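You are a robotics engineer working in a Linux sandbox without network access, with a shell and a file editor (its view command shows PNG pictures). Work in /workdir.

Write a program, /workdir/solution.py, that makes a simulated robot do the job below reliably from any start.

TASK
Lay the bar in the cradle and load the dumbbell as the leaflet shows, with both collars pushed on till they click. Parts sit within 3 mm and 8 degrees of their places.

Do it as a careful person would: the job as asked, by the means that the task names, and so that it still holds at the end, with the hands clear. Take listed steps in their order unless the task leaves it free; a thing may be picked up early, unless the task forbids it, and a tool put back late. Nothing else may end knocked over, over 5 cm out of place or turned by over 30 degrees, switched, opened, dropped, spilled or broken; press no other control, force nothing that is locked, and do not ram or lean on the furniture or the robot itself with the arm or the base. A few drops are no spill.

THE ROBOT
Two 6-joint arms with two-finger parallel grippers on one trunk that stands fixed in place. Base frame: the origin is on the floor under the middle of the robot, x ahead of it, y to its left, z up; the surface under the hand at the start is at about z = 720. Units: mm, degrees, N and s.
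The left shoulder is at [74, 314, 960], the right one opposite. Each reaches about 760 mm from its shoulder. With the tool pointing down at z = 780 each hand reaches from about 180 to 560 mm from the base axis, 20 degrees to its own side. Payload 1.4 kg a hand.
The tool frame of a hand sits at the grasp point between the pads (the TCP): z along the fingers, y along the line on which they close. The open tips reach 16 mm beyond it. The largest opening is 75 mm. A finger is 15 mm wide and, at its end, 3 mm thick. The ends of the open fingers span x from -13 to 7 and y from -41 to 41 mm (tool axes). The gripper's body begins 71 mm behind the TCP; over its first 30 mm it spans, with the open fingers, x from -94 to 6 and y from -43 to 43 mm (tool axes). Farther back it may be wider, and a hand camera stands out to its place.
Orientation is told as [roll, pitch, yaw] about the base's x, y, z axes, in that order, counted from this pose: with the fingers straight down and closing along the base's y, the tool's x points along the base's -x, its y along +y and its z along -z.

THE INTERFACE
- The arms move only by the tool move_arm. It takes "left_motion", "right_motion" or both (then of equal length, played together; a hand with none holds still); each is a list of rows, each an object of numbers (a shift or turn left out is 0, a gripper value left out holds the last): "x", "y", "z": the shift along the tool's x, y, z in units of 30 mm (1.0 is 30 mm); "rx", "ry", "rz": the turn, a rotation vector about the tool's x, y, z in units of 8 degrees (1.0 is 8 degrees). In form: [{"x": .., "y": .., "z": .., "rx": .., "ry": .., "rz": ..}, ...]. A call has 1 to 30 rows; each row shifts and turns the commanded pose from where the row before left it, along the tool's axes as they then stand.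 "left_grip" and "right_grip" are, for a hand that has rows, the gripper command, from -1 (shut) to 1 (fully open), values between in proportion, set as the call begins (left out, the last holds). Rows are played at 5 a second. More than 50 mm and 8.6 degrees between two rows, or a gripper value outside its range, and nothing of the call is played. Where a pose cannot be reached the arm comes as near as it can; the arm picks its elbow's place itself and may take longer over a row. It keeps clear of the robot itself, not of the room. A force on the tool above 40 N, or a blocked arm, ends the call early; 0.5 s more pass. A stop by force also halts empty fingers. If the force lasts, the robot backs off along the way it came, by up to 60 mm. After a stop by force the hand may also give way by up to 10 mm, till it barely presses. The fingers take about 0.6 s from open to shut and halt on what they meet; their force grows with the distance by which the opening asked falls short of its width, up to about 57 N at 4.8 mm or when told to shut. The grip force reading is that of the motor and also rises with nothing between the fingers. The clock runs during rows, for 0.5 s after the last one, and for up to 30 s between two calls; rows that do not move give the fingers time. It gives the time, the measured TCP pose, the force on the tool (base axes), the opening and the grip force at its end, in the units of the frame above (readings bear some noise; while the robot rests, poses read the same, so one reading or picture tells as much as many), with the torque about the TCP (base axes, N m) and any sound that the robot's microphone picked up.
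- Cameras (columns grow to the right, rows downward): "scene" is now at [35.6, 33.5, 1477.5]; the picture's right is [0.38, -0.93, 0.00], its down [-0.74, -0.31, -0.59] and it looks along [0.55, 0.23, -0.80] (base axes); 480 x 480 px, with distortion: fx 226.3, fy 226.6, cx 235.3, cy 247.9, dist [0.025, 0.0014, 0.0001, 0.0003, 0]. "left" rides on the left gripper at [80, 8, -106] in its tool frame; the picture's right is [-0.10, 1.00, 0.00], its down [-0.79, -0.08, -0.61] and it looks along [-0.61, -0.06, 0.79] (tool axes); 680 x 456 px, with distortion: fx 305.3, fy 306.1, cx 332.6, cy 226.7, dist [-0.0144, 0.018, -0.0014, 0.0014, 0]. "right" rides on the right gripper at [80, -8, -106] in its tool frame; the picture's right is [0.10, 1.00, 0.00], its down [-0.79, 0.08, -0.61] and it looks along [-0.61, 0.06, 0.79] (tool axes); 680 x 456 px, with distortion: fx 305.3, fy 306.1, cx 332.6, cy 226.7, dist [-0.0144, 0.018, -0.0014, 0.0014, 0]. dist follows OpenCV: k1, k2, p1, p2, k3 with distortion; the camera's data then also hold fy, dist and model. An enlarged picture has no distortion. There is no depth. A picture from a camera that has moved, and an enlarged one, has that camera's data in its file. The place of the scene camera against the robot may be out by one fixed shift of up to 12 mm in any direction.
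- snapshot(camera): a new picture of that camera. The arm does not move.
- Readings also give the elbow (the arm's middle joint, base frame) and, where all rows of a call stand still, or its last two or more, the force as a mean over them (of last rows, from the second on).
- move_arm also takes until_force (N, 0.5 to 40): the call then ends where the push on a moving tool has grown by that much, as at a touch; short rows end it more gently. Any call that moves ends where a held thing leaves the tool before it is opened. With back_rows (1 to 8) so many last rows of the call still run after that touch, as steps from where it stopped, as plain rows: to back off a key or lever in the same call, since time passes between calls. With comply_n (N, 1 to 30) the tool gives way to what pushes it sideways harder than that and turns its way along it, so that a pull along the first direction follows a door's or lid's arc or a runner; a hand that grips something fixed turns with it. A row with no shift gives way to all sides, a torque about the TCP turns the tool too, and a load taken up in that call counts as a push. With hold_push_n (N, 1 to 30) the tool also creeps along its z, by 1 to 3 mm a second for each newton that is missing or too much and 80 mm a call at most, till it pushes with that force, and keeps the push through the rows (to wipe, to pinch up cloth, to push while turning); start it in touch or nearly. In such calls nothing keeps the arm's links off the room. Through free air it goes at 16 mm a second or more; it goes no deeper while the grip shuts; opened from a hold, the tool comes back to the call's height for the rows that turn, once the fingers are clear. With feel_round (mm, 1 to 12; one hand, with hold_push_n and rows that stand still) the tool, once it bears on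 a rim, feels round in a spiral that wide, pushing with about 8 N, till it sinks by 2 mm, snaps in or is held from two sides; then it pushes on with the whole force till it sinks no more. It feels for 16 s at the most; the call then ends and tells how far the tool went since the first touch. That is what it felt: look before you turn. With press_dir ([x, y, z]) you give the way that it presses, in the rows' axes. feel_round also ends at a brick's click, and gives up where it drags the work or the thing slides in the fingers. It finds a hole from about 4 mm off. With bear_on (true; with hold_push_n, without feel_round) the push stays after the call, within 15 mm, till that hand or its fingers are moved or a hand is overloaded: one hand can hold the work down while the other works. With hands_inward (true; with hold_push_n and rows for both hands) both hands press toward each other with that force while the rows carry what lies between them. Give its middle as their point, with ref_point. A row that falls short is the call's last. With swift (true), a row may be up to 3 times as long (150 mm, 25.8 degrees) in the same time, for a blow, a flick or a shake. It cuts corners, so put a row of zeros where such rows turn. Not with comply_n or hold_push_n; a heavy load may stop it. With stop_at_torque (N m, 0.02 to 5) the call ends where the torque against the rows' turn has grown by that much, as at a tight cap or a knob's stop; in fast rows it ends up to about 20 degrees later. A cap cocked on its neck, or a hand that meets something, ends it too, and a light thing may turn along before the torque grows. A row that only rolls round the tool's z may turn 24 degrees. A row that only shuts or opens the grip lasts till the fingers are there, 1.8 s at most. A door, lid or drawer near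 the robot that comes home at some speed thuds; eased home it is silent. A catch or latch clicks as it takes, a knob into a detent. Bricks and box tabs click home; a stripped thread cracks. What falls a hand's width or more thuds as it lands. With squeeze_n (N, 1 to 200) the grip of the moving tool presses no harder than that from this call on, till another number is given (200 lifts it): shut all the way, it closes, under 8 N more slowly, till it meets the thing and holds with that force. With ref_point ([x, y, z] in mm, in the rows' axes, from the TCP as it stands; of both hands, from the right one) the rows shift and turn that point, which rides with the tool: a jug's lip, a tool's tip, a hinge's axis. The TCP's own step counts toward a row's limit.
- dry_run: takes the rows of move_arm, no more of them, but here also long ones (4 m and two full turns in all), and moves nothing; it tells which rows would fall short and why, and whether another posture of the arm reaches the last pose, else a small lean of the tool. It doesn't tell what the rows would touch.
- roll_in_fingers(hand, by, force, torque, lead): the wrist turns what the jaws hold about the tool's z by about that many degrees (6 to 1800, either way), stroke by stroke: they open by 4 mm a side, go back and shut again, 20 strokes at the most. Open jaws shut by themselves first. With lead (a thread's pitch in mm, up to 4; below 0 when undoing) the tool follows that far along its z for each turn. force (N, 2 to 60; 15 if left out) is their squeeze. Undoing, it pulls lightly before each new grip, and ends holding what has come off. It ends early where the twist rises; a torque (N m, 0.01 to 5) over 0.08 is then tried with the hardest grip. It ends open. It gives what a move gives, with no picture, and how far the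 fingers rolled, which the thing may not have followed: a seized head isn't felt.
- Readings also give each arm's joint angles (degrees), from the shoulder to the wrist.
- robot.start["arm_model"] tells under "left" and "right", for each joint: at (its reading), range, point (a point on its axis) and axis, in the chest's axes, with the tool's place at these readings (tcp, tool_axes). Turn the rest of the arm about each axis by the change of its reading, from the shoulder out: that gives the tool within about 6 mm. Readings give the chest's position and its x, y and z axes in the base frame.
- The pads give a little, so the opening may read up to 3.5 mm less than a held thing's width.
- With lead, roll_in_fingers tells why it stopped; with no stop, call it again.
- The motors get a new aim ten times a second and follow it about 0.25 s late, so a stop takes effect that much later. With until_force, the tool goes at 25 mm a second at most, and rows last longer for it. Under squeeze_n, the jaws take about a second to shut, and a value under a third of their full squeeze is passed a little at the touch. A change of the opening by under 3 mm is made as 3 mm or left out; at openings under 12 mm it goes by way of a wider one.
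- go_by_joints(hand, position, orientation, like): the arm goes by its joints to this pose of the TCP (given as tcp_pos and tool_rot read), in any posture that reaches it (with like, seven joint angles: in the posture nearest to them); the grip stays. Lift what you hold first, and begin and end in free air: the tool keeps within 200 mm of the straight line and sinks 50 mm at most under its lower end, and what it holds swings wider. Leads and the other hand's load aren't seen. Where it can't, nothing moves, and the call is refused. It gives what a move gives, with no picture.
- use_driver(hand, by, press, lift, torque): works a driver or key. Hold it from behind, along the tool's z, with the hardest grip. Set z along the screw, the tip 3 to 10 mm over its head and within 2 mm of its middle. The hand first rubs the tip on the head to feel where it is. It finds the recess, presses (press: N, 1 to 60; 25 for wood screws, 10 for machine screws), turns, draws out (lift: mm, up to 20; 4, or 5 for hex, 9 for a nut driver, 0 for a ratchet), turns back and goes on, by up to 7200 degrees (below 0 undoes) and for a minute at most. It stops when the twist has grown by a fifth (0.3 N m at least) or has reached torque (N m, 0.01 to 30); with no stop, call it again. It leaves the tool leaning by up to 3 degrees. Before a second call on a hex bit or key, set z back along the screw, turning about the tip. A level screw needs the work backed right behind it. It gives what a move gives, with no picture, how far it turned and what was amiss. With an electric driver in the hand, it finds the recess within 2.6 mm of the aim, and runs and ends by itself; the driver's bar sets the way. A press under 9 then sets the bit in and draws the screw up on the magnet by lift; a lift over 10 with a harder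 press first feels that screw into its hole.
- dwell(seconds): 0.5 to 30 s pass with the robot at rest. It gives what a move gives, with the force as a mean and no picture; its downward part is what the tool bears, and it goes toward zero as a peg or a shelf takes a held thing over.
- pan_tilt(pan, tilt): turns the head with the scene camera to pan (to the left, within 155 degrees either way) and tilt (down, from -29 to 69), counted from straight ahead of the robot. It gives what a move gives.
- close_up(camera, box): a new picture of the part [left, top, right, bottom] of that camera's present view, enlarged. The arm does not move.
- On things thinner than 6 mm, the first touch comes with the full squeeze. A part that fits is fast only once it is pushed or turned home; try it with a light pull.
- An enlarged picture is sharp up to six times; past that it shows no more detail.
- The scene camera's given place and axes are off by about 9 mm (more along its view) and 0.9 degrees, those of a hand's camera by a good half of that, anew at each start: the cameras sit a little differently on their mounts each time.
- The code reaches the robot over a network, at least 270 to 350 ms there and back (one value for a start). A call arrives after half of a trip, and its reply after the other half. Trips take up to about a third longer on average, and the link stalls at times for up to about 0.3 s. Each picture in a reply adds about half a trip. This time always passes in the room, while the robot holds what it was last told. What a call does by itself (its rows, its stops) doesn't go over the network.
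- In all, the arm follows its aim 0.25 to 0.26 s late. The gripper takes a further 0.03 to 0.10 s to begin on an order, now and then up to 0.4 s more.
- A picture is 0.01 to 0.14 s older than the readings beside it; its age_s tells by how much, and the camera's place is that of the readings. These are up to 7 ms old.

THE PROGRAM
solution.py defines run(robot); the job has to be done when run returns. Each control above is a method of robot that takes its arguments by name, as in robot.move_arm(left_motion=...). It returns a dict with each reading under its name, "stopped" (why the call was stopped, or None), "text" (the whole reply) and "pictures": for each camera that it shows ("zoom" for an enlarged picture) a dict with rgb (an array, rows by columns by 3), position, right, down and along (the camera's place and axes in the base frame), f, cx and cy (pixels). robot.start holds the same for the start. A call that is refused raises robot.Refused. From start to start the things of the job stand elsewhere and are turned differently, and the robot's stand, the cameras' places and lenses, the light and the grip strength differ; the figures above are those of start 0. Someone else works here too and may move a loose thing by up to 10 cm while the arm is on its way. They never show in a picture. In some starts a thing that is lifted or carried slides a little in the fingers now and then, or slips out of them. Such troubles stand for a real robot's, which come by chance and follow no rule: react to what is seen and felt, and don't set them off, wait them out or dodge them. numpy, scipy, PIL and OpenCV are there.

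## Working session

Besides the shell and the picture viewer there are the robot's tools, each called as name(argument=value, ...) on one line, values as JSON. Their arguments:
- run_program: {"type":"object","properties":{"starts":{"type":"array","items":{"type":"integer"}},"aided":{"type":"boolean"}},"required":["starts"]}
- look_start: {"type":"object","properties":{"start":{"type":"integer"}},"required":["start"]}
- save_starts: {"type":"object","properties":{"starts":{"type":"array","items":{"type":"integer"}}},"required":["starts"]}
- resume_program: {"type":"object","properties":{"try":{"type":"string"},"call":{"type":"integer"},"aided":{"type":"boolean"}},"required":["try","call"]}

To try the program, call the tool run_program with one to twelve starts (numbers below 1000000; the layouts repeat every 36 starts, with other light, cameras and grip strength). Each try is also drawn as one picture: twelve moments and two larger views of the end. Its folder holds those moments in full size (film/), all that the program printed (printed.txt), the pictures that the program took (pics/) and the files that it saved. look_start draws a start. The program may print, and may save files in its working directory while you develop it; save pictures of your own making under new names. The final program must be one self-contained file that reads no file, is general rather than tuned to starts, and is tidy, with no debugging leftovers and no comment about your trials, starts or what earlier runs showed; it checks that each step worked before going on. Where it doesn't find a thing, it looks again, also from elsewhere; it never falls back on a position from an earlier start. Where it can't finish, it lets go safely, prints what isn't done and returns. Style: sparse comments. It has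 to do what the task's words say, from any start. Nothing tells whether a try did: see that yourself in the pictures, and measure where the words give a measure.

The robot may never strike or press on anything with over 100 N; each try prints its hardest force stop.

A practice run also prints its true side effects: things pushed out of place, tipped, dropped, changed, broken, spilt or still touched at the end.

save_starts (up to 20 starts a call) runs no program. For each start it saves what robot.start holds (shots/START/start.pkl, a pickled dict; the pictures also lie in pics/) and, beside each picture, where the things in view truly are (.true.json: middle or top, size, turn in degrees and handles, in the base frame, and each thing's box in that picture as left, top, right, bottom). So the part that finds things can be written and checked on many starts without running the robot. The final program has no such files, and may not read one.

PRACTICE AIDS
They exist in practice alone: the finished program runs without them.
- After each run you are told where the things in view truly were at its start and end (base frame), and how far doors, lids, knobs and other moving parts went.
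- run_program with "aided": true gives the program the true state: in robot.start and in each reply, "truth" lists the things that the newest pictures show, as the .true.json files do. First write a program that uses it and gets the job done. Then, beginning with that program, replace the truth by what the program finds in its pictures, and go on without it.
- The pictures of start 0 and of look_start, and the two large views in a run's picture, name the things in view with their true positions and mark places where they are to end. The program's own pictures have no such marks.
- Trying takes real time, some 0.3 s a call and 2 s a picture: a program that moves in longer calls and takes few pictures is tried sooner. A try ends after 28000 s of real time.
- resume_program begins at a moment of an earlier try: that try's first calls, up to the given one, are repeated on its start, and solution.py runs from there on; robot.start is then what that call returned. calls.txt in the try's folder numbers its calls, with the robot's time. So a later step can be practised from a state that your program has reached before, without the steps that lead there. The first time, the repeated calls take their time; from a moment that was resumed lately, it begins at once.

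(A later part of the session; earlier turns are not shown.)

```bash
cd /workdir && cat src/a_base.py src/b_shapes.py src/c_view.py
```

```text
import functools
import itertools
import types

import cv2
import numpy as np
from scipy.spatial import ConvexHull
from scipy.spatial.transform import Rotation

EX, EY, EZ = np.eye(3)
DOWN = np.diag([-1.0, 1.0, -1.0])
TABLE = 720.0


# ---------------------------------------------------------------- poses

def unit(v):
    v = np.asarray(v, float)
    return v / np.maximum(np.linalg.norm(v, axis=-1, keepdims=True), 1e-12)


def norm(v):
    return float(np.linalg.norm(v))


def rot(vec):
    return cv2.Rodrigues(np.asarray(vec, float).reshape(3, 1))[0]


def rotvec(R):
    return Rotation.from_matrix(R).as_rotvec()


def about(axis, degrees):
    return rot(unit(axis) * np.radians(degrees))


def pose(p=(0, 0, 0), R=None):
    T = np.eye(4)
    T[:3, 3] = p
    if R is not None:
        T[:3, :3] = R
    return T


def inv(T):
    return pose(-T[:3, :3].T @ T[:3, 3], T[:3, :3].T)


def apply(T, points):
    return np.asarray(points, float) @ T[:3, :3].T + T[:3, 3]


def shifted(T, by):
    return pose(T[:3, 3] + by, T[:3, :3])


def gap(A, B):
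    """Distance (mm) and angle (degrees) between two poses."""
    c = (np.trace(A[:3, :3].T @ B[:3, :3]) - 1) / 2
    return norm(A[:3, 3] - B[:3, 3]), float(np.degrees(np.arccos(np.clip(c, -1, 1))))


def blend(A, B, s):
    turn = rotvec(A[:3, :3].T @ B[:3, :3])
    return pose(A[:3, 3] + s * (B[:3, 3] - A[:3, 3]), A[:3, :3] @ rot(s * turn))


def hand_rot(yaw, lean):
    """Fingers down, leant forward by lean, then turned about the vertical."""
    return about(EZ, yaw) @ about(EY, -lean) @ DOWN


# ---------------------------------------------------------------- kinematics

class Chain:
    """Six-joint model of one arm; angles in radians."""

    def __init__(self, start, side):
        m = start["arm_model"][side]
        use = [0, 1, 3, 4, 5, 6]
        chest = np.array(start["chest position"], float)
        self.at = np.radians(m["at"])[use]
        self.range = np.radians(m["range"])[use]
        self.range[2, 0] += np.radians(16.5)  # keeps the elbow off full stretch
        self.point = np.array(m["point"], float)[use] + chest
        self.axis = unit(np.array(m["axis"], float)[use])
        R = Rotation.from_matrix(np.array(m["tool_axes"]).T).as_matrix()
        self.tool = pose(m["tcp"] + chest, R)
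        p, a = self.point, self.axis
        wrist = p[5] + a[5] * ((p[4] - p[5]) @ a[5])
        self.wrist = apply(inv(self.tool), wrist)
        out = np.cross(a[1], EZ)
        self.heading = np.arctan2(out[1], out[0])
        flat = [complex((x - p[0]) @ out, x[2]) for x in (p[1], p[2], p[3], wrist)]
        self.shoulder = flat[0]
        self.links = np.diff(flat)
        self.sign5 = np.sign(a[4] @ np.cross(R[:, 2], a[1]))
        self.sign6 = np.sign(a[5] @ R[:, 2])
        self.wrist_at = self._wrist_angles(R, a[1])

    @staticmethod
    def _wrist_angles(R, across):
        n = np.cross(across, R[:, 2])
        return np.array([np.arcsin(np.clip(R[:, 2] @ across, -1, 1)), np.arctan2(-n @ R[:, 1], n @ R[:, 0])])

    def frames(self, q):
        T = np.eye(4)
        points, axes = [], []
        for p, a, d in zip(self.point, self.axis, q - self.at):
            points.append(apply(T, p))
            axes.append(T[:3, :3] @ a)
            R = rot(a * d)
            T = T @ pose(p - R @ p, R)
        return T @ self.tool, np.array(points), np.array(axes)

    def fk(self, q):
        return self.frames(q)[0]

    def jacobian(self, q, at=None):
        T, points, axes = self.frames(q)
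        at = T[:3, 3] if at is None else at
        return np.vstack([np.cross(axes, at - points).T, axes.T])

    def ik(self, T):
        """Joint angles for a tool pose, or None where the arm is too short."""
        R = T[:3, :3]
        w = apply(T, self.wrist)
        dx, dy = w[:2] - self.point[0][:2]
        heading = np.arctan2(dy, dx)
        out = np.array([np.cos(heading), np.sin(heading), 0])
        last = complex(R[:, 2] @ out, R[2, 2])
        l1, l2, l3 = abs(self.links)
        reach = complex(np.hypot(dx, dy), w[2]) - l3 * last / abs(last) - self.shoulder
        c = (abs(reach) ** 2 - l1 * l1 - l2 * l2) / (2 * l1 * l2)
        if abs(c) > 1:
            return None
        bend = np.exp(-1j * np.arccos(c))
        upper = reach / (l1 + l2 * bend)
        turn = -np.angle(np.array([upper, upper * bend, last]) / self.links)
        d5, d6 = self._wrist_angles(R, np.array([-out[1], out[0], 0])) - self.wrist_at
        q = self.at + [(heading - self.heading) * self.axis[0][2], turn[0], turn[1] - turn[0],
                       turn[2] - turn[1], d5 * self.sign5, d6 * self.sign6]
        mid = self.range.mean(1)
        return (q - mid + np.pi) % (2 * np.pi) - np.pi + mid

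    def margin(self, q):
        """Degrees to the nearest joint end."""
        if q is None:
            return -90.0
        return float(np.degrees(min((q - self.range[:, 0]).min(), (self.range[:, 1] - q).min())))


# ---------------------------------------------------------------- shapes

def box(xs, ys, zs):
    return np.array([[x, y, z] for x in xs for y in ys for z in zs], float)


def lathe(profile, n=48):
    """Points of a solid turned about y, from (radius, y) pairs."""
    a = np.arange(n) * 2 * np.pi / n
    return np.vstack([np.c_[r * np.cos(a), np.full(n, y), r * np.sin(a)] for r, y in profile])


class Shape:
    """A union of convex solids, with sample points along their edges."""

    def __init__(self, solids, step=2.5):
        self.planes, rows = [], []
        for k, points in enumerate(solids):
            hull = ConvexHull(points)
            normals = hull.equations[:, :3]
            self.planes.append(np.unique(hull.equations.round(4), axis=0))
            for i, m in zip(*np.nonzero(hull.neighbors > np.arange(len(normals))[:, None])):
                j = hull.neighbors[i, m]
                if normals[i] @ normals[j] < 0.9999:
                    a, b = points[np.delete(hull.simplices[i], m)]
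                    n = max(1, round(norm(b - a) / step))
                    rest = [*unit(b - a), *normals[i], *normals[j], k]
                    rows += [[*(a + (b - a) * (t + 0.5) / n), *rest] for t in range(n)]
        self.points, self.tangent, self.face1, self.face2, solid = np.hsplit(np.array(rows), [3, 6, 9, 12])
        self.solid = solid[:, 0]
        self.few = np.random.default_rng(0).permutation(self.points)[:500]
        self.radius = np.linalg.norm(self.points, axis=1).max()

    def hides(self, eye, points, grow, far=1.0, own=None):
        """Which sight lines meet the shape before far times the distance of their point."""
        hidden = np.zeros(len(points), bool)
        if not len(points) or np.linalg.norm(np.cross(unit(points - eye), eye), axis=1).min() > self.radius + grow:
            return hidden
        for k, planes in enumerate(self.planes):
            rate = (points - eye) @ planes[:, :3].T + 1e-9
            t = (grow - planes[:, :3] @ eye - planes[:, 3]) / rate
            hit = np.where(rate < 0, t, 0).max(1) < np.where(rate > 0, t, far).min(1)
            hidden |= hit if own is None else hit & (own != k)
        return hidden

    def outline(self, eye, creases=False):
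        """Silhouette points seen from eye, with their outward normals; on request all sharp edges too."""
        sight = eye - self.points
        first, second = ((sight * face).sum(1) > 0 for face in (self.face1, self.face2))
        sharp = creases & first & ((self.face1 * self.face2).sum(1) < 0.5)
        i = np.nonzero((first != second) | sharp)[0]
        i = i[~self.hides(eye, self.points[i], 0.4, 1.0 if creases else 3.0, self.solid[i])]
        normals = unit(np.cross(self.tangent[i], sight[i]))
        return self.points[i], normals * np.sign((normals * (self.face1[i] + self.face2[i])).sum(1))[:, None]

    def distance(self, points):
        return np.min([(points @ p[:, :3].T + p[:, 3]).max(1) for p in self.planes], axis=0)


SHOULDER, BAR_END, SLEEVE, GRIP = 66.0, 119.0, 12.5, 14.0
SEAT_HEIGHT = 68.0
TIP = 16.0


def forked_stand(base, inner, outer, top, mouth, notch):
    """A plate with two notched posts."""
    solids = [base]
    for s in (-1, 1):
        ys = (s * inner, s * outer)
        solids.append(box((-24, 24), ys, (1, notch)))
        horn = ((25.8, 1), (25.8, top), (mouth, top), (15, top - 4.7), (15, 1))
        solids += [np.array([[t * x, y, z] for y in ys for x, z in horn]) for t in (-1, 1)]
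    return solids


def bar_solids():
    solids = [lathe([(GRIP, -59), (GRIP, 59)], 32)]
    for s in (-1, 1):
        solids.append(lathe([(20.8, s * 58), (20.8, s * SHOULDER)], 32))
        solids.append(lathe([(SLEEVE, s * 65), (SLEEVE, s * (BAR_END - 2)), (SLEEVE - 2, s * BAR_END)], 32))
    return solids


def disc(radius, half, chamfer):
    r, h = radius - chamfer, half - chamfer
    return [lathe([(r, -half), (radius, -h), (radius, h), (r, half)], 2 * int(radius))]


# Sections of a finger: z, front x, back x, inner y, outer y.
FINGER = [(TIP, 6.7, -5.6, 0.0, 2.8), (-11.3, 7, -29.1, 0.9, 7.5), (-45, 7, -56.6, 2.7, 21.7), (-64, 7, -94, 4, 30)]


def finger_solids(opening, sections):
    return [np.array([[x, s * (opening / 2 + y), z] for z, front, back, inner, outer in sections[k:k + 2]
                      for x in (front, back) for y in (inner, outer)])
            for s in (-1, 1) for k in range(len(sections) - 1)]


@functools.lru_cache(maxsize=200)
def finger_shape(opening):
    return Shape(finger_solids(opening, FINGER[:3]), 1.5)


@functools.lru_cache(maxsize=200)
def hand_shape(opening, camera_y=None):
    wide = max(52, opening / 2 + 31)
    solids = [box((-100, 8), (-wide, wide), (-95, -62)), box((-100, -14), (-30, 30), (-200, -95))]
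    if camera_y is not None:
        solids.append(box((70, 98), (camera_y - 14, camera_y + 14), (-128, -98)))
    return Shape(finger_solids(opening, FINGER) + solids, 7)


class Kind:
    def __init__(self, colour, solids, radius=0.0, half=0.0, weight=0.0, slot_height=0.0, step=2.5):
        self.colour, self.shape = colour, Shape(solids, step)
        self.radius, self.half, self.weight, self.slot_height = radius, half, weight, slot_height


CRADLE = Kind("dark", forked_stand(box((-44.8, 44.8), (-60, 60), (0, 5.7)), 43.1, 56.9, 73.8, 19.2, 51)
              + [box((-66.2, 66.2), (-11.2, 11.2), (0, 3))])
BAR = Kind("steel", bar_solids(), 21, BAR_END, 5.3)
BLUE = Kind("blue", disc(48, 7, 2), 48, 7, 4.9, 58, 1.5)
YELLOW = Kind("yellow", disc(37, 5.5, 2), 37, 5.5, 2.5, 47, 1.5)
COLLAR = Kind("red", disc(22, 11, 1.6), 22, 11, 0.5, 32, 1.5)
BAR_REST = Kind("wood", forked_stand(box((-26, 26), (-55, 55), (0, 6)), 41.2, 52.8, 34, 16, 18))
LEAFLET = Kind("paper", [np.array([[x, y, z] for y in (-210, 210) for x, z in ((0, 0), (193, 0), (134, 265))], float)],
               step=8)


# ---------------------------------------------------------------- pictures

def ramp(x, low, high):
    return np.clip((x - low) / (high - low), 0, 1)


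def chroma(rgb):
    """Blue against red, green against both, and brightness, all as logarithms."""
    r, g, b = np.moveaxis(np.log(np.asarray(rgb, np.float32) + 6), -1, 0)
    return np.stack([b - r, g - (r + b) / 2, g], -1)


def likeness(colour, c, table):
    """How well colours suit a material, judged against the colour of the table."""
    u, v, w = np.moveaxis(c - table, -1, 0)
    glare = 0.8 * ramp(c[..., 2], 5.49, 5.53)
    if colour == "blue":
        return np.maximum(ramp(u, 0.5, 0.8), 0.6 * glare)
    if colour == "yellow":
        return np.maximum(ramp(v - 0.1 * u, 0.09, 0.2) * ramp(w, -1.6, -1.1) * ramp(-u, 0, 0.15), glare)
    if colour == "red":
        return ramp(-v - 0.3 * u, 0.17, 0.35) * ramp(-v, 0.05, 0.15) * ramp(0.3 * v - u, -0.25, -0.1)
    if colour == "wood":
        return ramp(-u - 2 * v, 0.08, 0.18) * ramp(v, -0.2, -0.1) * ramp(w, -1.0, -0.7) * ramp(u, -0.8, -0.6)
    if colour == "paper":
        return ramp(0.15 * u - v, 0.025, 0.055) * ramp(u, -0.03, 0.03) * ramp(-u, -0.4, -0.3) * ramp(w, -0.5, -0.3)
    grey = ramp(u, 0.1, 0.22) * ramp(-u, -0.8, -0.6)
    if colour == "dark":
        return grey * ramp(-w, -0.2, 0.1)
    if colour == "finger":
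        return np.maximum(ramp(-w, 0.1, 0.8), 0.7 * grey)
    return grey * ramp(w, -0.6, -0.25)


def sample(image, uv):
    uv = np.asarray(uv, np.float32)
    return cv2.remap(image, uv[..., 0], uv[..., 1], cv2.INTER_LINEAR, borderMode=cv2.BORDER_REPLICATE)


class View:
    """A picture without distortion, and the camera's pose as the robot tells it."""

    def __init__(self, camera, picture):
        self.camera = camera
        rgb, self.f = np.ascontiguousarray(picture["rgb"]), picture["f"]
        self.centre = np.array([picture["cx"], picture["cy"]]) - 0.5
        self.size = np.array(rgb.shape[1::-1])
        if picture.get("dist") is not None:
            ideal = np.array([[self.f, 0, self.centre[0]], [0, self.f, self.centre[1]], [0, 0, 1]])
            K = ideal.copy()
            K[1, 1] = picture.get("fy", self.f)
            maps = cv2.initUndistortRectifyMap(K, np.array(picture["dist"], float), None, ideal,
                                               rgb.shape[1::-1], cv2.CV_32FC1)
            rgb = cv2.remap(rgb, *maps, cv2.INTER_CUBIC, borderMode=cv2.BORDER_REPLICATE)
        self.rgb = cv2.GaussianBlur(rgb.astype(np.float32), (0, 0), 0.7)
        axes = np.array([picture[k] for k in ("right", "down", "along")], float).T
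        self.told = pose(picture["position"], Rotation.from_matrix(axes).as_matrix())
        self.chroma = chroma(self.rgb)
        self.table = None
        self._maps = {}

    def project(self, X):
        return X[..., :2] / np.maximum(X[..., 2:], 1) * self.f + self.centre

    def shows(self, X, border=5):
        uv = self.project(X)
        return (X[..., 2] > 25) & (uv > border).all(-1) & (uv < self.size - 1 - border).all(-1)

    def map(self, colour, blur=0):
        if (colour, blur) not in self._maps:
            self._maps[colour, blur] = (cv2.blur(self.map(colour), (2 * blur + 1,) * 2) if blur else
                                        likeness(colour, self.chroma, self.table).astype(np.float32))
        return self._maps[colour, blur]

    def contrast(self, colour, uv, normals, width):
        """For each candidate outline: how much more the inside has the colour than the outside."""
        image = self.map(colour, int(width * 0.7))
        return (sample(image, uv - width * normals) - sample(image, uv + width * normals)).mean(-1)

    def edges(self, colour, uv, normals, reach):
        """For every half pixel along each normal: where the likeliest edge nearby lies, and how clear it is."""
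        t = np.arange(-2 * reach - 7, 2 * reach + 8) / 2
        line = uv[:, None] + normals[:, None] * t[:, None]
        along = normals[:, None, ::-1] * [1, -1]
        rgb = sum(sample(self.rgb, line + k * along) for k in (-1, 0, 1)) / 3
        like = likeness(colour, chroma(rgb), self.table)
        inside, outside = like[:, 2:-12], like[:, 12:-2]
        suits = (inside + 0.2) * (1.15 - outside) + {"steel": 0.8, "finger": 0.3, "dark": 0.4}.get(colour, 0)
        slope = np.linalg.norm(rgb[:, 7:-5] - rgb[:, 5:-7], axis=-1)
        a, b, c, t = slope[:, :-2], slope[:, 1:-1], slope[:, 2:], t[7:-7]
        clear = (b >= a) & (b > c)
        clear = clear * ramp(b, 2.5, 14) * np.minimum(suits, 1)
        place = t + 0.25 * np.clip((a - c) / np.minimum(a - 2 * b + c, -1e-6), -1, 1)
        best = (clear[:, None] / (1 + ((t - t[:, None]) / 2) ** 2)).argmax(2)
        return np.take_along_axis(place, best, 1), np.take_along_axis(clear, best, 1)


# ---------------------------------------------------------------- estimation

def twist(d):
    return pose(d[:3], rot(d[3:]))


def adjoint(T):
    R = T[:3, :3]
    return np.block([[R, np.cross(T[:3, 3], R.T).T], [np.zeros((3, 3)), R]])


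def spread(mm, degrees):
    """Covariance of a twist."""
    return np.diag(np.r_[np.broadcast_to(mm, 3), np.radians(np.broadcast_to(degrees, 3))] ** 2)


class Filter:
    """One Kalman filter over all poses and calibration terms, in blocks of six."""

    def __init__(self):
        self.blocks = []
        self.cov = np.zeros((0, 0))

    def add(self, value, cov):
        block = types.SimpleNamespace(value=value, at=slice(len(self.cov), len(self.cov) + 6))
        self.blocks.append(block)
        self.cov = np.pad(self.cov, (0, 6))
        self.loosen(block, cov)
        return block

    def loosen(self, block, cov):
        self.cov[block.at, block.at] += cov

    def rows(self, *parts):
        H = np.zeros((6, len(self.cov)))
        for block, matrix in parts:
            H[:, block.at] += matrix
        return H

    def reset(self, block, value, H, cov):
        """Give a block a new value, whose error is H times the state's plus noise."""
        F = np.eye(len(self.cov))
        F[block.at] = H
        self.cov = F @ self.cov @ F.T
        block.value = value
        self.loosen(block, cov)

    def update(self, H, prior, moved, posterior):
        """Take in that H times the state, of covariance prior, was found to have moved."""
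        gain = self.cov @ H.T @ np.linalg.inv(prior)
        self.cov -= gain @ (prior - posterior) @ gain.T
        self.cov = (self.cov + self.cov.T) / 2
        step = gain @ moved
        for block in self.blocks:
            d = step[block.at]
            if block.value.ndim == 1:
                block.value = block.value + d
                continue
            block.value, carry = block.value @ twist(d), adjoint(inv(twist(d)))
            self.cov[block.at] = carry @ self.cov[block.at]
            self.cov[:, block.at] = self.cov[:, block.at] @ carry.T


def image_outline(view, M, outline, most=None):
    """Pixels of a body's outline, their normals, and their change with a twist of the body."""
    points, normals = (a[::len(a) // most + 1] if most else a for a in outline(M))
    X, R = apply(M, points), M[:3, :3]
    rates = (R[None, :2] - (X[:, :2] / X[:, 2:])[..., None] * R[2]) * (view.f / X[:, 2])[:, None, None]
    rates = np.concatenate([rates, np.cross(points[:, None], rates)], -1)
    return view.project(X), unit((normals @ R.T)[:, :2]), rates


def rough_fit(view, M, prior, outlines):
    """The twist from the pose M (camera frame) that best lays coloured outlines on the picture."""
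    rng = np.random.default_rng(0)
    stiffness = np.linalg.inv(prior)
    d, cov = np.zeros(6), prior * 1.5
    for _ in range(10):
        parts = [(colour, *image_outline(view, M @ twist(d), outline, 120)) for colour, outline in outlines]
        parts = [part for part in parts if len(part[1]) >= 15]
        if not parts:
            return None
        tries = rng.normal(size=(700, 6)) @ np.linalg.cholesky(cov).T
        merit, widest = -0.004 * (((d + tries) @ stiffness) * (d + tries)).sum(1), 0
        for colour, uv, normals, rates in parts:
            J = np.einsum("ni,nij->nj", normals, rates)
            width = np.sqrt(((J @ cov) * J).sum(1).mean())
            widest = max(widest, width)
            moved = uv + (rates @ tries.T).transpose(2, 0, 1)
            merit += view.contrast(colour, moved, normals, np.clip(width / 2, 2.5, 10)) / len(parts) ** 0.5
        if widest < 2:
            break
        best = tries[np.argsort(-merit)[:20]]
        d, cov = d + best[:6].mean(0), np.cov(best.T) + 0.08 * cov
    return d


def edge_fit(view, colour, M, prior, outline, d, reach, starts):
    """Improve the twist d on the picture's edges, from a number of starts around it."""
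    uv, normals, rates = image_outline(view, M @ twist(d), outline, 400)
    if len(uv) < 15:
        return None
    place, clear = view.edges(colour, uv, normals, reach)
    # Points on one stretch of outline err together, so they share one vote.
    alike = (normals @ normals.T - 1) / 0.35 ** 2 - ((uv - uv[:, None]) ** 2).sum(2) / (2 * 40 ** 2)
    vote = 1 / (4 + np.exp(alike).sum(1))
    # The last unknown is a common shift of all edges, as blur and glare make it.
    J = np.c_[np.einsum("ni,nij->nj", normals, rates), np.ones(len(uv))]
    base = np.pad(np.linalg.inv(prior), (0, 1))
    base[6, 6] = 0.2 ** -2
    scatter = np.linalg.cholesky(np.linalg.inv(base / 4 + J.T @ J / len(J) * (4 / reach) ** 2))
    steps = np.random.default_rng(0).normal(size=(starts, 7)) @ scatter.T * np.linspace(0, 1.2, starts)[:, None]
    d, i, squares = np.r_[d, 0], np.arange(len(J)), (J[:, :, None] * J[:, None]).reshape(-1, 49)

    def nearest():
        at = steps @ J.T
        j = np.rint(2 * (at + reach)).astype(int).clip(0, 4 * reach)
        return place[i, j], clear[i, j], place[i, j] - at
    for scale in (3, 2, 1.5, 1.2, 1.2):
        offset, good, miss = nearest()
        weight = vote * good / (1 + (miss / scale) ** 2) ** 2 / 0.22 ** 2
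        info = base + (weight @ squares).reshape(-1, 7, 7)
        steps = np.linalg.solve(info, ((weight * offset) @ J - base @ d)[..., None])[..., 0]
    _, good, miss = nearest()
    scores = (vote * good * np.exp(-0.5 * miss ** 2)).sum(1) - 0.08 * (((d + steps) @ base) * (d + steps)).sum(1)
    k = scores.argmax()
    return types.SimpleNamespace(twist=(d + steps[k])[:6], cov=np.linalg.inv(info[k])[:6, :6], score=scores[k],
                                 support=vote @ ((abs(miss[k]) < 1.3) & (good[k] > 0.15)) / vote.sum())


def fit_outline(view, colour, M, prior, outline):
    """Fit a body's pose in the camera's frame to the edges in the picture.

    Gives the twist from M, its covariance, a score and the share of the outline that lies on edges,
    or None if too little of the body is in view.
    """
    starts = [np.zeros(6), rough_fit(view, M, prior, [(colour, outline)])]
    fits = [edge_fit(view, colour, M, prior, outline, d, 10, 80) for d in starts if d is not None]
    fit = max(filter(None, fits), key=lambda f: f.score, default=None)
    for reach, starts in ((5, 30), (3, 1)):
        fit = fit and edge_fit(view, colour, M, prior, outline, fit.twist, reach, starts)
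    return fit
```

```bash
cd /workdir && cat src/d_arm.py src/e_world.py
```

```text
# ---------------------------------------------------------------- arms

STIFFNESS = np.array([80.0, 80, 80, 10, 8, 10]) * 1000
FRICTION = np.radians([0.38, 0.35, 0.35, 0.55, 0.6, 0.55])
FRICTION_PER_TORQUE = np.radians([0.09, 0.09, 0.08, 0.4, 0.4, 0.4]) / 1000
DRIFT = spread(1.6, 0.4)
OPEN = 75.0


class Trouble(Exception):
    """A step did not work."""


class Arm:
    """One arm: its readings, its calibration and a controller for its soft, sticky joints."""

    def __init__(self, robot, side, filt):
        self.robot, self.side, self.filter = robot, side, filt
        self.sign = 1 if side == "left" else -1
        self.chain = Chain(robot.start, side)
        self.command = self.chain.tool
        self.camera_told = inv(self.chain.tool) @ View(side, robot.start["pictures"][side]).told
        self.held, self.bears, self.push = None, 0.0, np.zeros(3)
        self.way = np.zeros(6)
        self.lead = np.c_[np.zeros(6), FRICTION, np.ones(6)]
        self.lead_cov = np.tile(np.diag(np.square([0.005, 0.0025, 0.25])), (6, 1, 1))
        self.heard = ""
        self.read(robot.start)
        centre = adjoint(pose([350, 100 * self.sign, 850]))
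        self.base = filt.add(np.eye(4), centre @ spread(14, 0.4) @ centre.T)
        self.offsets = filt.add(np.zeros(6), np.diag(np.radians([0.8, 1.2, 1.2, 2.5, 2.5, 2.5]) ** 2))
        self.flex = filt.add(np.zeros(6), np.diag(np.radians([0.05, 0.1, 0.1, 0.5, 0.6, 0.6]) ** 2))
        self.drift = filt.add(np.eye(4), DRIFT)
        self.mount = filt.add(np.eye(4), spread([3, 3, 6], 0.3))
        self.seen_at = self.chain.tool
        middle = pose([380, 150 * self.sign, 830], DOWN)
        H = (adjoint(inv(middle)) @ self.rates(self.chain.ik(middle)))[:3]
        prior = H @ filt.cov @ H.T
        filt.update(H, prior, np.zeros(3), np.linalg.inv(np.linalg.inv(prior) + np.eye(3) / 8 ** 2))

    def read(self, reply):
        """Joint angles from both the rounded joint readings and the rounded tool pose."""
        q = np.radians(reply[self.side + "_joint angles"])[[0, 1, 3, 4, 5, 6]]
        T = self.chain.fk(q)
        turn = Rotation.from_euler("xyz", reply[self.side + "_tool_rot"], degrees=True).as_matrix() @ DOWN
        miss = np.r_[reply[self.side + "_tcp_pos"] - T[:3, 3], rotvec(turn @ T[:3, :3].T)]
        J = self.chain.jacobian(q)
        self.q = q + J.T @ np.linalg.solve(J @ J.T + np.diag(np.repeat([160, 1.1], 3) ** 2), miss)
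        self.opening = round(max(reply[self.side + "_opening"], 0.0), 1)

    def torques(self, q):
        """Joint torques (N mm) from the arm's own weight, and from its load and its push."""
        tool, points, axes = self.chain.frames(q)
        own = np.zeros(6)
        for at, weight, joints in ((points[1:3].mean(0), 14, 2), (points[2:4].mean(0), 10, 3),
                                   (points[3:5].mean(0), 4.5, 4), (apply(tool, [-44, 0, -108]), 11, 6)):
            own[:joints] -= weight * np.cross(axes, at - points)[:joints, 2]
        at = apply(tool, self.held.block.value[:3, 3]) if self.held else tool[:3, 3]
        return own, np.cross(axes, at - points) @ (-self.bears * EZ - self.push)

    def true_joints(self, q):
        return q + self.offsets.value + self.flex.value * sum(self.torques(q)) / 1000

    def pose_at(self, q):
        return self.base.value @ self.chain.fk(self.true_joints(q)) @ self.drift.value

    @property
    def T(self):
        return self.pose_at(self.q)

    @property
    def camera(self):
        return self.T @ self.camera_told @ self.mount.value

    def rates(self, q=None):
        """The hand's twist in the base frame for a change of the filter's state."""
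        q = self.q if q is None else q
        _, points, axes = self.chain.frames(self.true_joints(q))
        screws = adjoint(self.base.value) @ np.c_[np.cross(points, axes), axes].T
        return self.filter.rows((self.base, adjoint(self.base.value)), (self.offsets, screws),
                                (self.flex, screws * sum(self.torques(q)) / 1000),
                                (self.drift, adjoint(self.pose_at(q))))

    def sync(self, view):
        """Let the local error age with the way gone since the last picture."""
        told = view.told @ inv(self.camera_told)
        mm, degrees = gap(told, self.seen_at)
        keep = np.exp(-(25 + mm + 3 * degrees) / 300)
        self.filter.reset(self.drift, blend(np.eye(4), self.drift.value, keep),
                          self.filter.rows((self.drift, keep * np.eye(6))), (1 - keep ** 2) * DRIFT)
        self.seen_at = told

    def solver(self):
        """A quick inverse of pose_at, good enough for planning."""
        before, after, shift = inv(self.base.value), inv(self.drift.value), self.true_joints(self.q) - self.q

        def solve(T):
            q = self.chain.ik(before @ T @ after)
            return None if q is None else q - shift
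        return solve

    def joints_for(self, T):
        true = self.chain.ik(inv(self.base.value) @ T @ inv(self.drift.value))
        if true is None:
            raise Trouble(f"the {self.side} arm cannot reach {T[:3, 3].round()}")
        q = true
        for _ in range(2):
            q = q + true - self.true_joints(q)
        return q

    def play(self, commands, opening=None, **options):
        """Send commanded poses, one a row. Gives the reason of an early stop, if any."""
        poses = [self.command]
        for T in commands:
            mm, degrees = gap(poses[-1], T)
            n = int(max(mm / 48, degrees / 8.2)) + 1
            poses += [blend(poses[-1], T, (k + 1) / n) for k in range(n)]
        if opening is not None:
            options[self.side + "_grip"] = float(np.clip(2 * opening / OPEN - 1, -1, 1))
        for first in range(0, len(poses) - 1, 30):
            part = poses[first:first + 31]
            steps = [inv(A) @ B for A, B in zip(part, part[1:])]
            rows = [dict(zip(("x", "y", "z", "rx", "ry", "rz"),
                             np.r_[D[:3, 3] / 30, np.degrees(rotvec(D[:3, :3])) / 8].tolist())) for D in steps]
            reply = self.robot.move_arm(**{self.side + "_motion": rows}, **options)
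            self.read(reply)
            self.heard += reply["text"].lower()
            self.command = part[-1]
            if reply["stopped"]:
                self.command = self.chain.fk(self.q)
                self.way[:] = 0
                return reply["stopped"]
        return None

    def aim(self, q, way):
        """The joint command that brings the arm to q, going the given way, against its load and its friction."""
        own, load = self.torques(q)
        sag, friction, give = self.lead.T
        aim = q + sag + way * (friction + FRICTION_PER_TORQUE * abs(own + load)) - give * load / STIFFNESS
        return np.clip(aim, *(self.chain.range + np.radians([0.5, -0.5])).T)

    def learn(self, wanted, joints, travelled):
        """Correct the joints' sag, friction and give from where a move in free air has ended."""
        terms = np.c_[np.ones(6), self.way, -self.torques(wanted)[1] / STIFFNESS]
        for j in joints:
            cov, h = self.lead_cov[j], terms[j]
            cov += np.diag(np.square([0.004, 0.0012, 0.1])) * min(1, 0.06 + travelled)
            gain = cov @ h / (h @ cov @ h + np.radians(0.2) ** 2)
            self.lead[j] += gain * np.clip(wanted[j] - self.q[j], -0.02, 0.02)
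            cov -= np.outer(gain, h @ cov)

    def send(self, aims, opening=None):
        stopped = self.play(map(self.chain.fk, aims), opening)
        if stopped:
            raise Trouble(f"the {self.side} arm {stopped}")

    def follow(self, path, opening=None, free=True):
        """Move through joint angles, one set a row."""
        start, at, aims = self.q, self.q.copy(), []
        for q in path:
            moves = abs(q - at) > np.radians(0.1)
            self.way, at = np.where(moves, np.sign(q - at), self.way), np.where(moves, q, at)
            aims.append(self.aim(at, self.way))
        last = self.chain.ik(self.command)
        aims = np.array([aims[0] if last is None else last] * 2 + aims + aims[-1:] * 3)
        self.send(0.35 * aims[2:] + 0.45 * aims[1:-1] + 0.2 * aims[:-2], opening)
        if free:
            run = self.way * (at - np.vstack([start, *path])[-8:])
            self.learn(at, np.nonzero(run.max(0) > np.radians(0.5))[0], abs(at - start).max())

    def line(self, T, step=20.0, start=None):
        """Joint angles along the straight way to a pose."""
        start = self.T if start is None else start
        mm, degrees = gap(start, T)
        n = int(max(mm / step, degrees / min(6, step / 2))) + 1
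        return [self.joints_for(blend(start, T, (k + 1) / n)) for k in range(n)]

    def slide(self, T, step=20.0, **options):
        self.follow(self.line(T, step), **options)

    def miss(self, T):
        """How far the held thing, or else the fingertips, are from where a tool pose would have them."""
        at = self.held.block.value if self.held else pose(TIP / 2 * EZ)
        mm, degrees = gap(self.T @ at, T @ at)
        return np.hypot(mm, 0.4 * degrees)

    def settle(self, T, start, within, tries=3):
        """Run up to a pose from start till the hand stops close to it: in small steps the joints would stick."""
        for _ in range(tries):
            if self.miss(T) > within:
                self.follow(self.line(start, 6) + [self.joints_for(start)] * 2 + self.line(T, 4, start))

    def grip(self, opening, rows=4, **options):
        self.play([self.command] * rows, opening, **options)

    def take_command(self):
        """Set the commanded pose, which no reading tells, to the present one."""
        T = self.chain.fk(self.q)
        turn = Rotation.from_matrix(T[:3, :3] @ DOWN).as_euler("xyz", degrees=True)
        try:
            self.read(self.robot.go_by_joints(hand=self.side, position=T[:3, 3].tolist(), orientation=turn.tolist(),
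                                              like=np.insert(np.degrees(self.q), 2, 0).tolist()))
        except self.robot.Refused:
            pass
        self.command = T

    def shape(self, opening=None):
        return hand_shape(round(self.opening if opening is None else opening), 8 * self.sign)


# ---------------------------------------------------------------- the things on the table

class Thing:
    def __init__(self, filt, name, kind):
        self.filter, self.name, self.kind = filt, name, kind
        self.block = filt.add(np.eye(4), spread(1, 1))
        self.holder, self.hold, self.known, self.in_slot, self.end = None, None, False, False, None

    @property
    def T(self):
        return self.holder.T @ self.block.value if self.holder else self.block.value

    @property
    def centre(self):
        return self.T[:3, 3]

    @property
    def axis(self):
        return self.T[:3, 1]

    def rates(self):
        H = self.filter.rows((self.block, adjoint(self.T)))
        return H + self.holder.rates() if self.holder else H

    def put(self, T, cov, rates):
        """Believe the thing to be at T, within cov of a body whose errors have the given rates."""
        self.filter.reset(self.block, T, adjoint(inv(T)) @ rates, cov)
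        self.holder, self.known = None, True

    def pass_to(self, holder, cov):
        T = self.T
        H = adjoint(inv(T)) @ (self.rates() - (holder.rates() if holder else 0))
        self.filter.reset(self.block, inv(holder.T) @ T if holder else T, H, cov)
        self.holder = holder

    def loosen(self, mm, degrees):
        self.filter.loosen(self.block, spread(mm, degrees))


def ways_to_lie(kind, fallen):
    """Height, rotation and covariance of the poses in which a thing may be found."""
    if kind is BAR:
        return [(25, about(EZ, a), spread([5, 7, 5], [3, 0.1, 3])) for a in range(0, 180, 4)]
    if kind is LEAFLET:
        return [(0, about(EZ, a), spread([6, 6, 3], [1, 1, 3])) for a in range(-42, 43, 3)]
    if not kind.radius:
        return [(0, about(EZ, a), spread([4, 4, 0.1], [0.05, 0.05, 3])) for a in range(-90, 90, 6)]
    if not fallen:
        turn = 15 if kind is COLLAR else 5
        return [(kind.slot_height, about(EZ, a), spread([5, 5, 0.5], [1, 0.1, turn])) for a in range(-90, 90, 10)]
    ways = [(kind.half + 2, about(EX, 90), spread([5, 3, 5], [6, 0.1, 6]))]
    for tilt in (0, 30, 60):
        height = kind.radius * np.cos(np.radians(tilt)) + kind.half * np.sin(np.radians(tilt)) + 5
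        ways += [(height, about(EZ, a) @ about(EX, tilt), spread(7, [12, 0.1, 12]))
                 for a in range(0, 360 if tilt else 180, 10 + tilt // 3)]
    return ways


class World:
    """What is known of the things and the cameras."""

    def __init__(self, robot):
        self.robot, self.filter = robot, Filter()
        self.arms = {side: Arm(robot, side, self.filter) for side in ("left", "right")}
        self.head = self.filter.add(np.eye(4), spread([8, 8, 13], 0.8))
        self.whole = {camera: View(camera, p) for camera, p in robot.start["pictures"].items()}
        self.table = {}
        self.cradle, self.bar = self.new("cradle", CRADLE), self.new("bar", BAR)
        self.parts = {kind: [self.new(name, kind) for _ in range(2)]
                      for name, kind in (("blue plate", BLUE), ("yellow plate", YELLOW), ("collar", COLLAR))}
        self.leaflet, self.bar_rest = self.new("leaflet", LEAFLET), self.new("bar rest", BAR_REST)
        self.marks = [self.cradle, *sum(self.parts.values(), []), self.bar, self.bar_rest]

    def new(self, name, kind):
        return Thing(self.filter, name, kind)

    @property
    def things(self):
        return [t for t in self.marks + [self.leaflet] if t.known]

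    def eye(self, view):
        arm = self.arms.get(view.camera)
        return arm.camera if arm else view.told @ self.head.value

    def eye_rates(self, view):
        arm = self.arms.get(view.camera)
        H = self.filter.rows((arm.mount if arm else self.head, adjoint(self.eye(view))))
        return H + arm.rates() if arm else H

    def take(self, camera, points=None):
        """A new picture, enlarged round the given points if there are any."""
        if points is None:
            view = self.whole[camera] = View(camera, self.robot.snapshot(camera=camera)["pictures"][camera])
        else:
            whole = self.whole[camera]
            uv = whole.project(apply(inv(self.eye(whole)), points)).clip(0, whole.size)
            size = whole.size * np.clip((np.ptp(uv, axis=0) / whole.size).max() + 0.05, 1 / 6, 1)
            corner = ((uv.min(0) + uv.max(0) - size) / 2).clip(0, whole.size - size)
            reply = self.robot.close_up(camera=camera, box=np.r_[corner, corner + size].round().astype(int).tolist())
            view = View(camera, reply["pictures"]["zoom"])
        return self.adopt(view)

    def adopt(self, view):
        """Bring the arm's state up to the picture and find the table's colour in it."""
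        if view.camera in self.arms:
            self.arms[view.camera].sync(view)
        grid = box(np.arange(260, 680, 9), np.arange(-260, 480, 9), [TABLE])
        eye = self.eye(view)
        grid = grid[view.shows(apply(inv(eye), grid))]
        grid = grid[~self.hidden(eye[:3, 3], grid, self.screens())]
        view.table = self.table.get(view.camera, np.array([-0.32, 0.07, 4.9]))
        if len(grid) > 40:
            colours = sample(view.chroma, view.project(apply(inv(eye), grid))[None])[0]
            for tolerance in (0.1 if view.camera in self.table else 0.22, 0.1):
                near = (abs(colours - view.table) < [tolerance, 0.07, 1.0]).all(1)
                if near.sum() > 30:
                    view.table = self.table[view.camera] = np.median(colours[near], axis=0)
        return view

    def screens(self, but=None):
        """What may hide a thing's outline: bodies before it, and those of its colour behind it."""
        found = [(hand_shape(round(arm.opening)), inv(arm.T), 0.5 if but and but.holder is arm else 2.5, 1.0)
                 for arm in self.arms.values()]
        return found + [(t.kind.shape, inv(t.T), 0.8, 3.0 if but and t.kind is but.kind else 1.0)
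                        for t in self.things if t is not but]

    @staticmethod
    def hidden(eye, points, screens):
        hidden = np.zeros(len(points), bool)
        for shape, into, grow, far in screens:
            hidden |= shape.hides(apply(into, eye), apply(into, points), grow, far)
        return hidden

    def outliner(self, view, thing):
        """Gives the visible outline of a thing for its pose in the camera's frame."""
        eye, screens = self.eye(view), self.screens(thing)
        floor = TABLE + (thing.kind.slot_height * 0.55 if thing.in_slot else -50)

        def outline(M):
            points, normals = thing.kind.shape.outline(inv(M)[:3, 3], thing.kind in (BAR, CRADLE) and thing.known)
            X = apply(M, points)
            keep = view.shows(X) & (apply(eye, X)[:, 2] > floor)
            keep[keep] = ~self.hidden(eye[:3, 3], apply(eye, X[keep]), screens)
            return points[keep], normals[keep]
        return outline

    def register(self, view):
        """Line a picture up with all things at once, where the camera's place among them is vague."""
        def in_room(thing):
            outline, T = self.outliner(view, thing), thing.T

            def placed(M):
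                points, normals = outline(M @ T)
                return apply(T, points), normals @ T[:3, :3].T
            return placed

        things = [t for t in self.marks if t.known and not t.holder]
        outlines, M = [(t.kind.colour, in_room(t)) for t in things], inv(self.eye(view))
        H = np.mean([t.rates() for t in things], axis=0) - self.eye_rates(view)
        H[3:] = -self.eye_rates(view)[3:]
        H[:3] -= np.mean([np.cross(t.centre, t.rates()[3:].T).T for t in things], axis=0)
        prior = H @ self.filter.cov @ H.T
        moved = rough_fit(view, M, prior, outlines)
        if moved is not None:
            info = np.linalg.inv(prior)
            for _, outline in outlines:
                _, normals, rates = image_outline(view, M @ twist(moved), outline)
                J = np.einsum("ni,nij->nj", normals, rates)
                J /= np.linalg.norm(J[:, :3], axis=1, keepdims=True)
                info += J.T @ J / max(len(J), 150) / 3 ** 2
            self.filter.update(H, prior, moved, np.linalg.inv(info))

    def fit(self, view, colour, T, rates, size, outline, slack=0.0):
        """Fit one body to a picture; None if it is not in view."""
        M = inv(self.eye(view)) @ T
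        H = adjoint(inv(T)) @ (rates - self.eye_rates(view))
        depth = np.r_[inv(M)[:3, 3] * 0.12 / size, 0, 0, 0]
        prior = H @ self.filter.cov @ H.T + spread(0.15, 20 / size) + np.outer(depth, depth) + slack
        fit = fit_outline(view, colour, M, prior, outline)
        if fit:
            fit.support *= fit.twist @ np.linalg.solve(prior, fit.twist) < 50
            fit.accept = lambda: self.filter.update(H, prior, fit.twist, fit.cov)
        return fit

    def observe(self, view, thing, play=0.0):
        """Whether a thing is seen at its place, or moved by about play mm from it; None if it is not in view."""
        kind = thing.kind
        body = view, kind.colour, thing.T, thing.rates(), kind.shape.radius, self.outliner(view, thing)
        least, slack = 0.65, spread(play, [play, 0, play])
        fit, moved = self.fit(*body), play and self.fit(*body, slack)
        thing.merit = fit and fit.support
        if moved and moved.support >= least and (not fit or moved.score > 1.06 * fit.score + 0.3):
            fit = moved
            self.filter.loosen(thing.block, slack)
            thing.merit = 1 + fit.support
        if fit and fit.support >= least:
            fit.accept()
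        return fit and bool(fit.support >= least)

    def observe_fingers(self, view):
        arm = self.arms[view.camera]

        def outline(M):
            points, normals = finger_shape(arm.opening).outline(inv(M)[:3, 3])
            keep = (points[:, 2] > -40) & view.shows(apply(M, points))
            return points[keep], normals[keep]
        fit = self.fit(view, "finger", arm.T, arm.rates(), 80, outline)
        if fit and fit.support > 0.65:
            fit.accept()

    def look(self, camera, thing=None, play=0.0):
        """Take a picture and fit all that it shows. Tells whether the given thing was seen."""
        view = self.take(camera)
        if self.observe(view, self.cradle) is False:
            self.filter.loosen(self.arms[camera].drift, 6 * DRIFT)
            self.observe(view, self.cradle)
        order = sorted((t for t in self.marks[1:] if t.known), key=lambda t: t is not thing)
        return {t: self.observe(view, t, play * (t is thing)) for t in order}.get(thing)

    def search(self, view, thing, area, fallen=False):
        """Seek a thing anywhere in an area (x and y limits) of the table."""
        kind, eye = thing.kind, self.eye(view)
        thing.known, thing.holder, thing.in_slot = False, None, bool(kind.slot_height) and not fallen
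        into, outline = inv(eye), self.outliner(view, thing)
        rivals = [t for t in self.things if t.kind.colour == kind.colour or t.kind is LEAFLET]
        middle = kind.shape.points.mean(0)
        shifts = box(*[np.arange(-42, 42, 4)] * 2, [0])
        tries = []
        for cell in box(*(np.arange(low + 42, high + 42, 84) for low, high in area), [TABLE]):
            for height, R, cov in ways_to_lie(kind, fallen):
                T = pose(cell + height * EZ, R)
                X = apply(into, apply(T, middle) + shifts)
                scale = view.f / max(X[:, 2].mean(), 100)
                near = sample(view.map(kind.colour, int(8 * scale) * 2), view.project(X)[None])[0] > 0.2
                near &= view.shows(X)
                if not near.any():
                    continue
                points, normals = kind.shape.outline(apply(inv(T), eye[:3, 3]))
                skip = len(points) // 80 + 1
                uv = view.project(apply(into, apply(T, points[::skip]) + shifts[near, None]))
                merit = view.contrast(kind.colour, uv, unit((normals[::skip] @ (into @ T)[:3, :3].T)[:, :2]), 4 * scale)
                for rival in rivals:
                    merit -= rival.kind.shape.distance(apply(inv(rival.T), apply(T, middle) + shifts[near])) < 6
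                tries.append((merit.max(), shifted(T, shifts[near][merit.argmax()]), cov))
        best = (0.0, None, None)
        for _, T, cov in sorted(tries, key=lambda t: -t[0])[:10]:
            found = fit_outline(view, kind.colour, into @ T, cov + spread(2, 0.3), outline)
            if found:
                T = T @ twist(found.twist)
                points, normals = outline(into @ T)
                share = len(points) / len(kind.shape.outline(apply(inv(T), eye[:3, 3]))[0])
                if share > 0.3:
                    merit = view.contrast(kind.colour, view.project(apply(into @ T, points))[None],
                                          unit((normals @ (into @ T)[:3, :3].T)[:, :2]), 2.5)[0]
                    best = max(best, (merit * found.support * min(1, share + 0.4), T, cov), key=lambda b: b[0])
        thing.merit = best[0]
        if best[0] < (0.08 if kind.colour in ("paper", "wood") else 0.25):
            return False
        _, T, cov = best
        if not fallen and kind is not BAR:
            height, ray = ways_to_lie(kind, False)[0][0], T[:3, 3] - eye[:3, 3]
            T = pose(T[:3, 3] + ray * (TABLE + height - T[2, 3]) / ray[2], rot(EZ * np.arctan2(T[1, 0], T[0, 0])))
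        # An error of the camera moves the find along the table.
        ray = T[:3, 3] - eye[:3, 3]
        flat = np.zeros((6, 6))
        flat[:3, :3], flat[5, 5] = np.eye(3) - np.outer(ray, EZ) / ray[2], 1
        at = pose(T[:3, 3])
        thing.put(T, cov, adjoint(at) @ flat @ adjoint(inv(at)) @ self.eye_rates(view))
        return True
```

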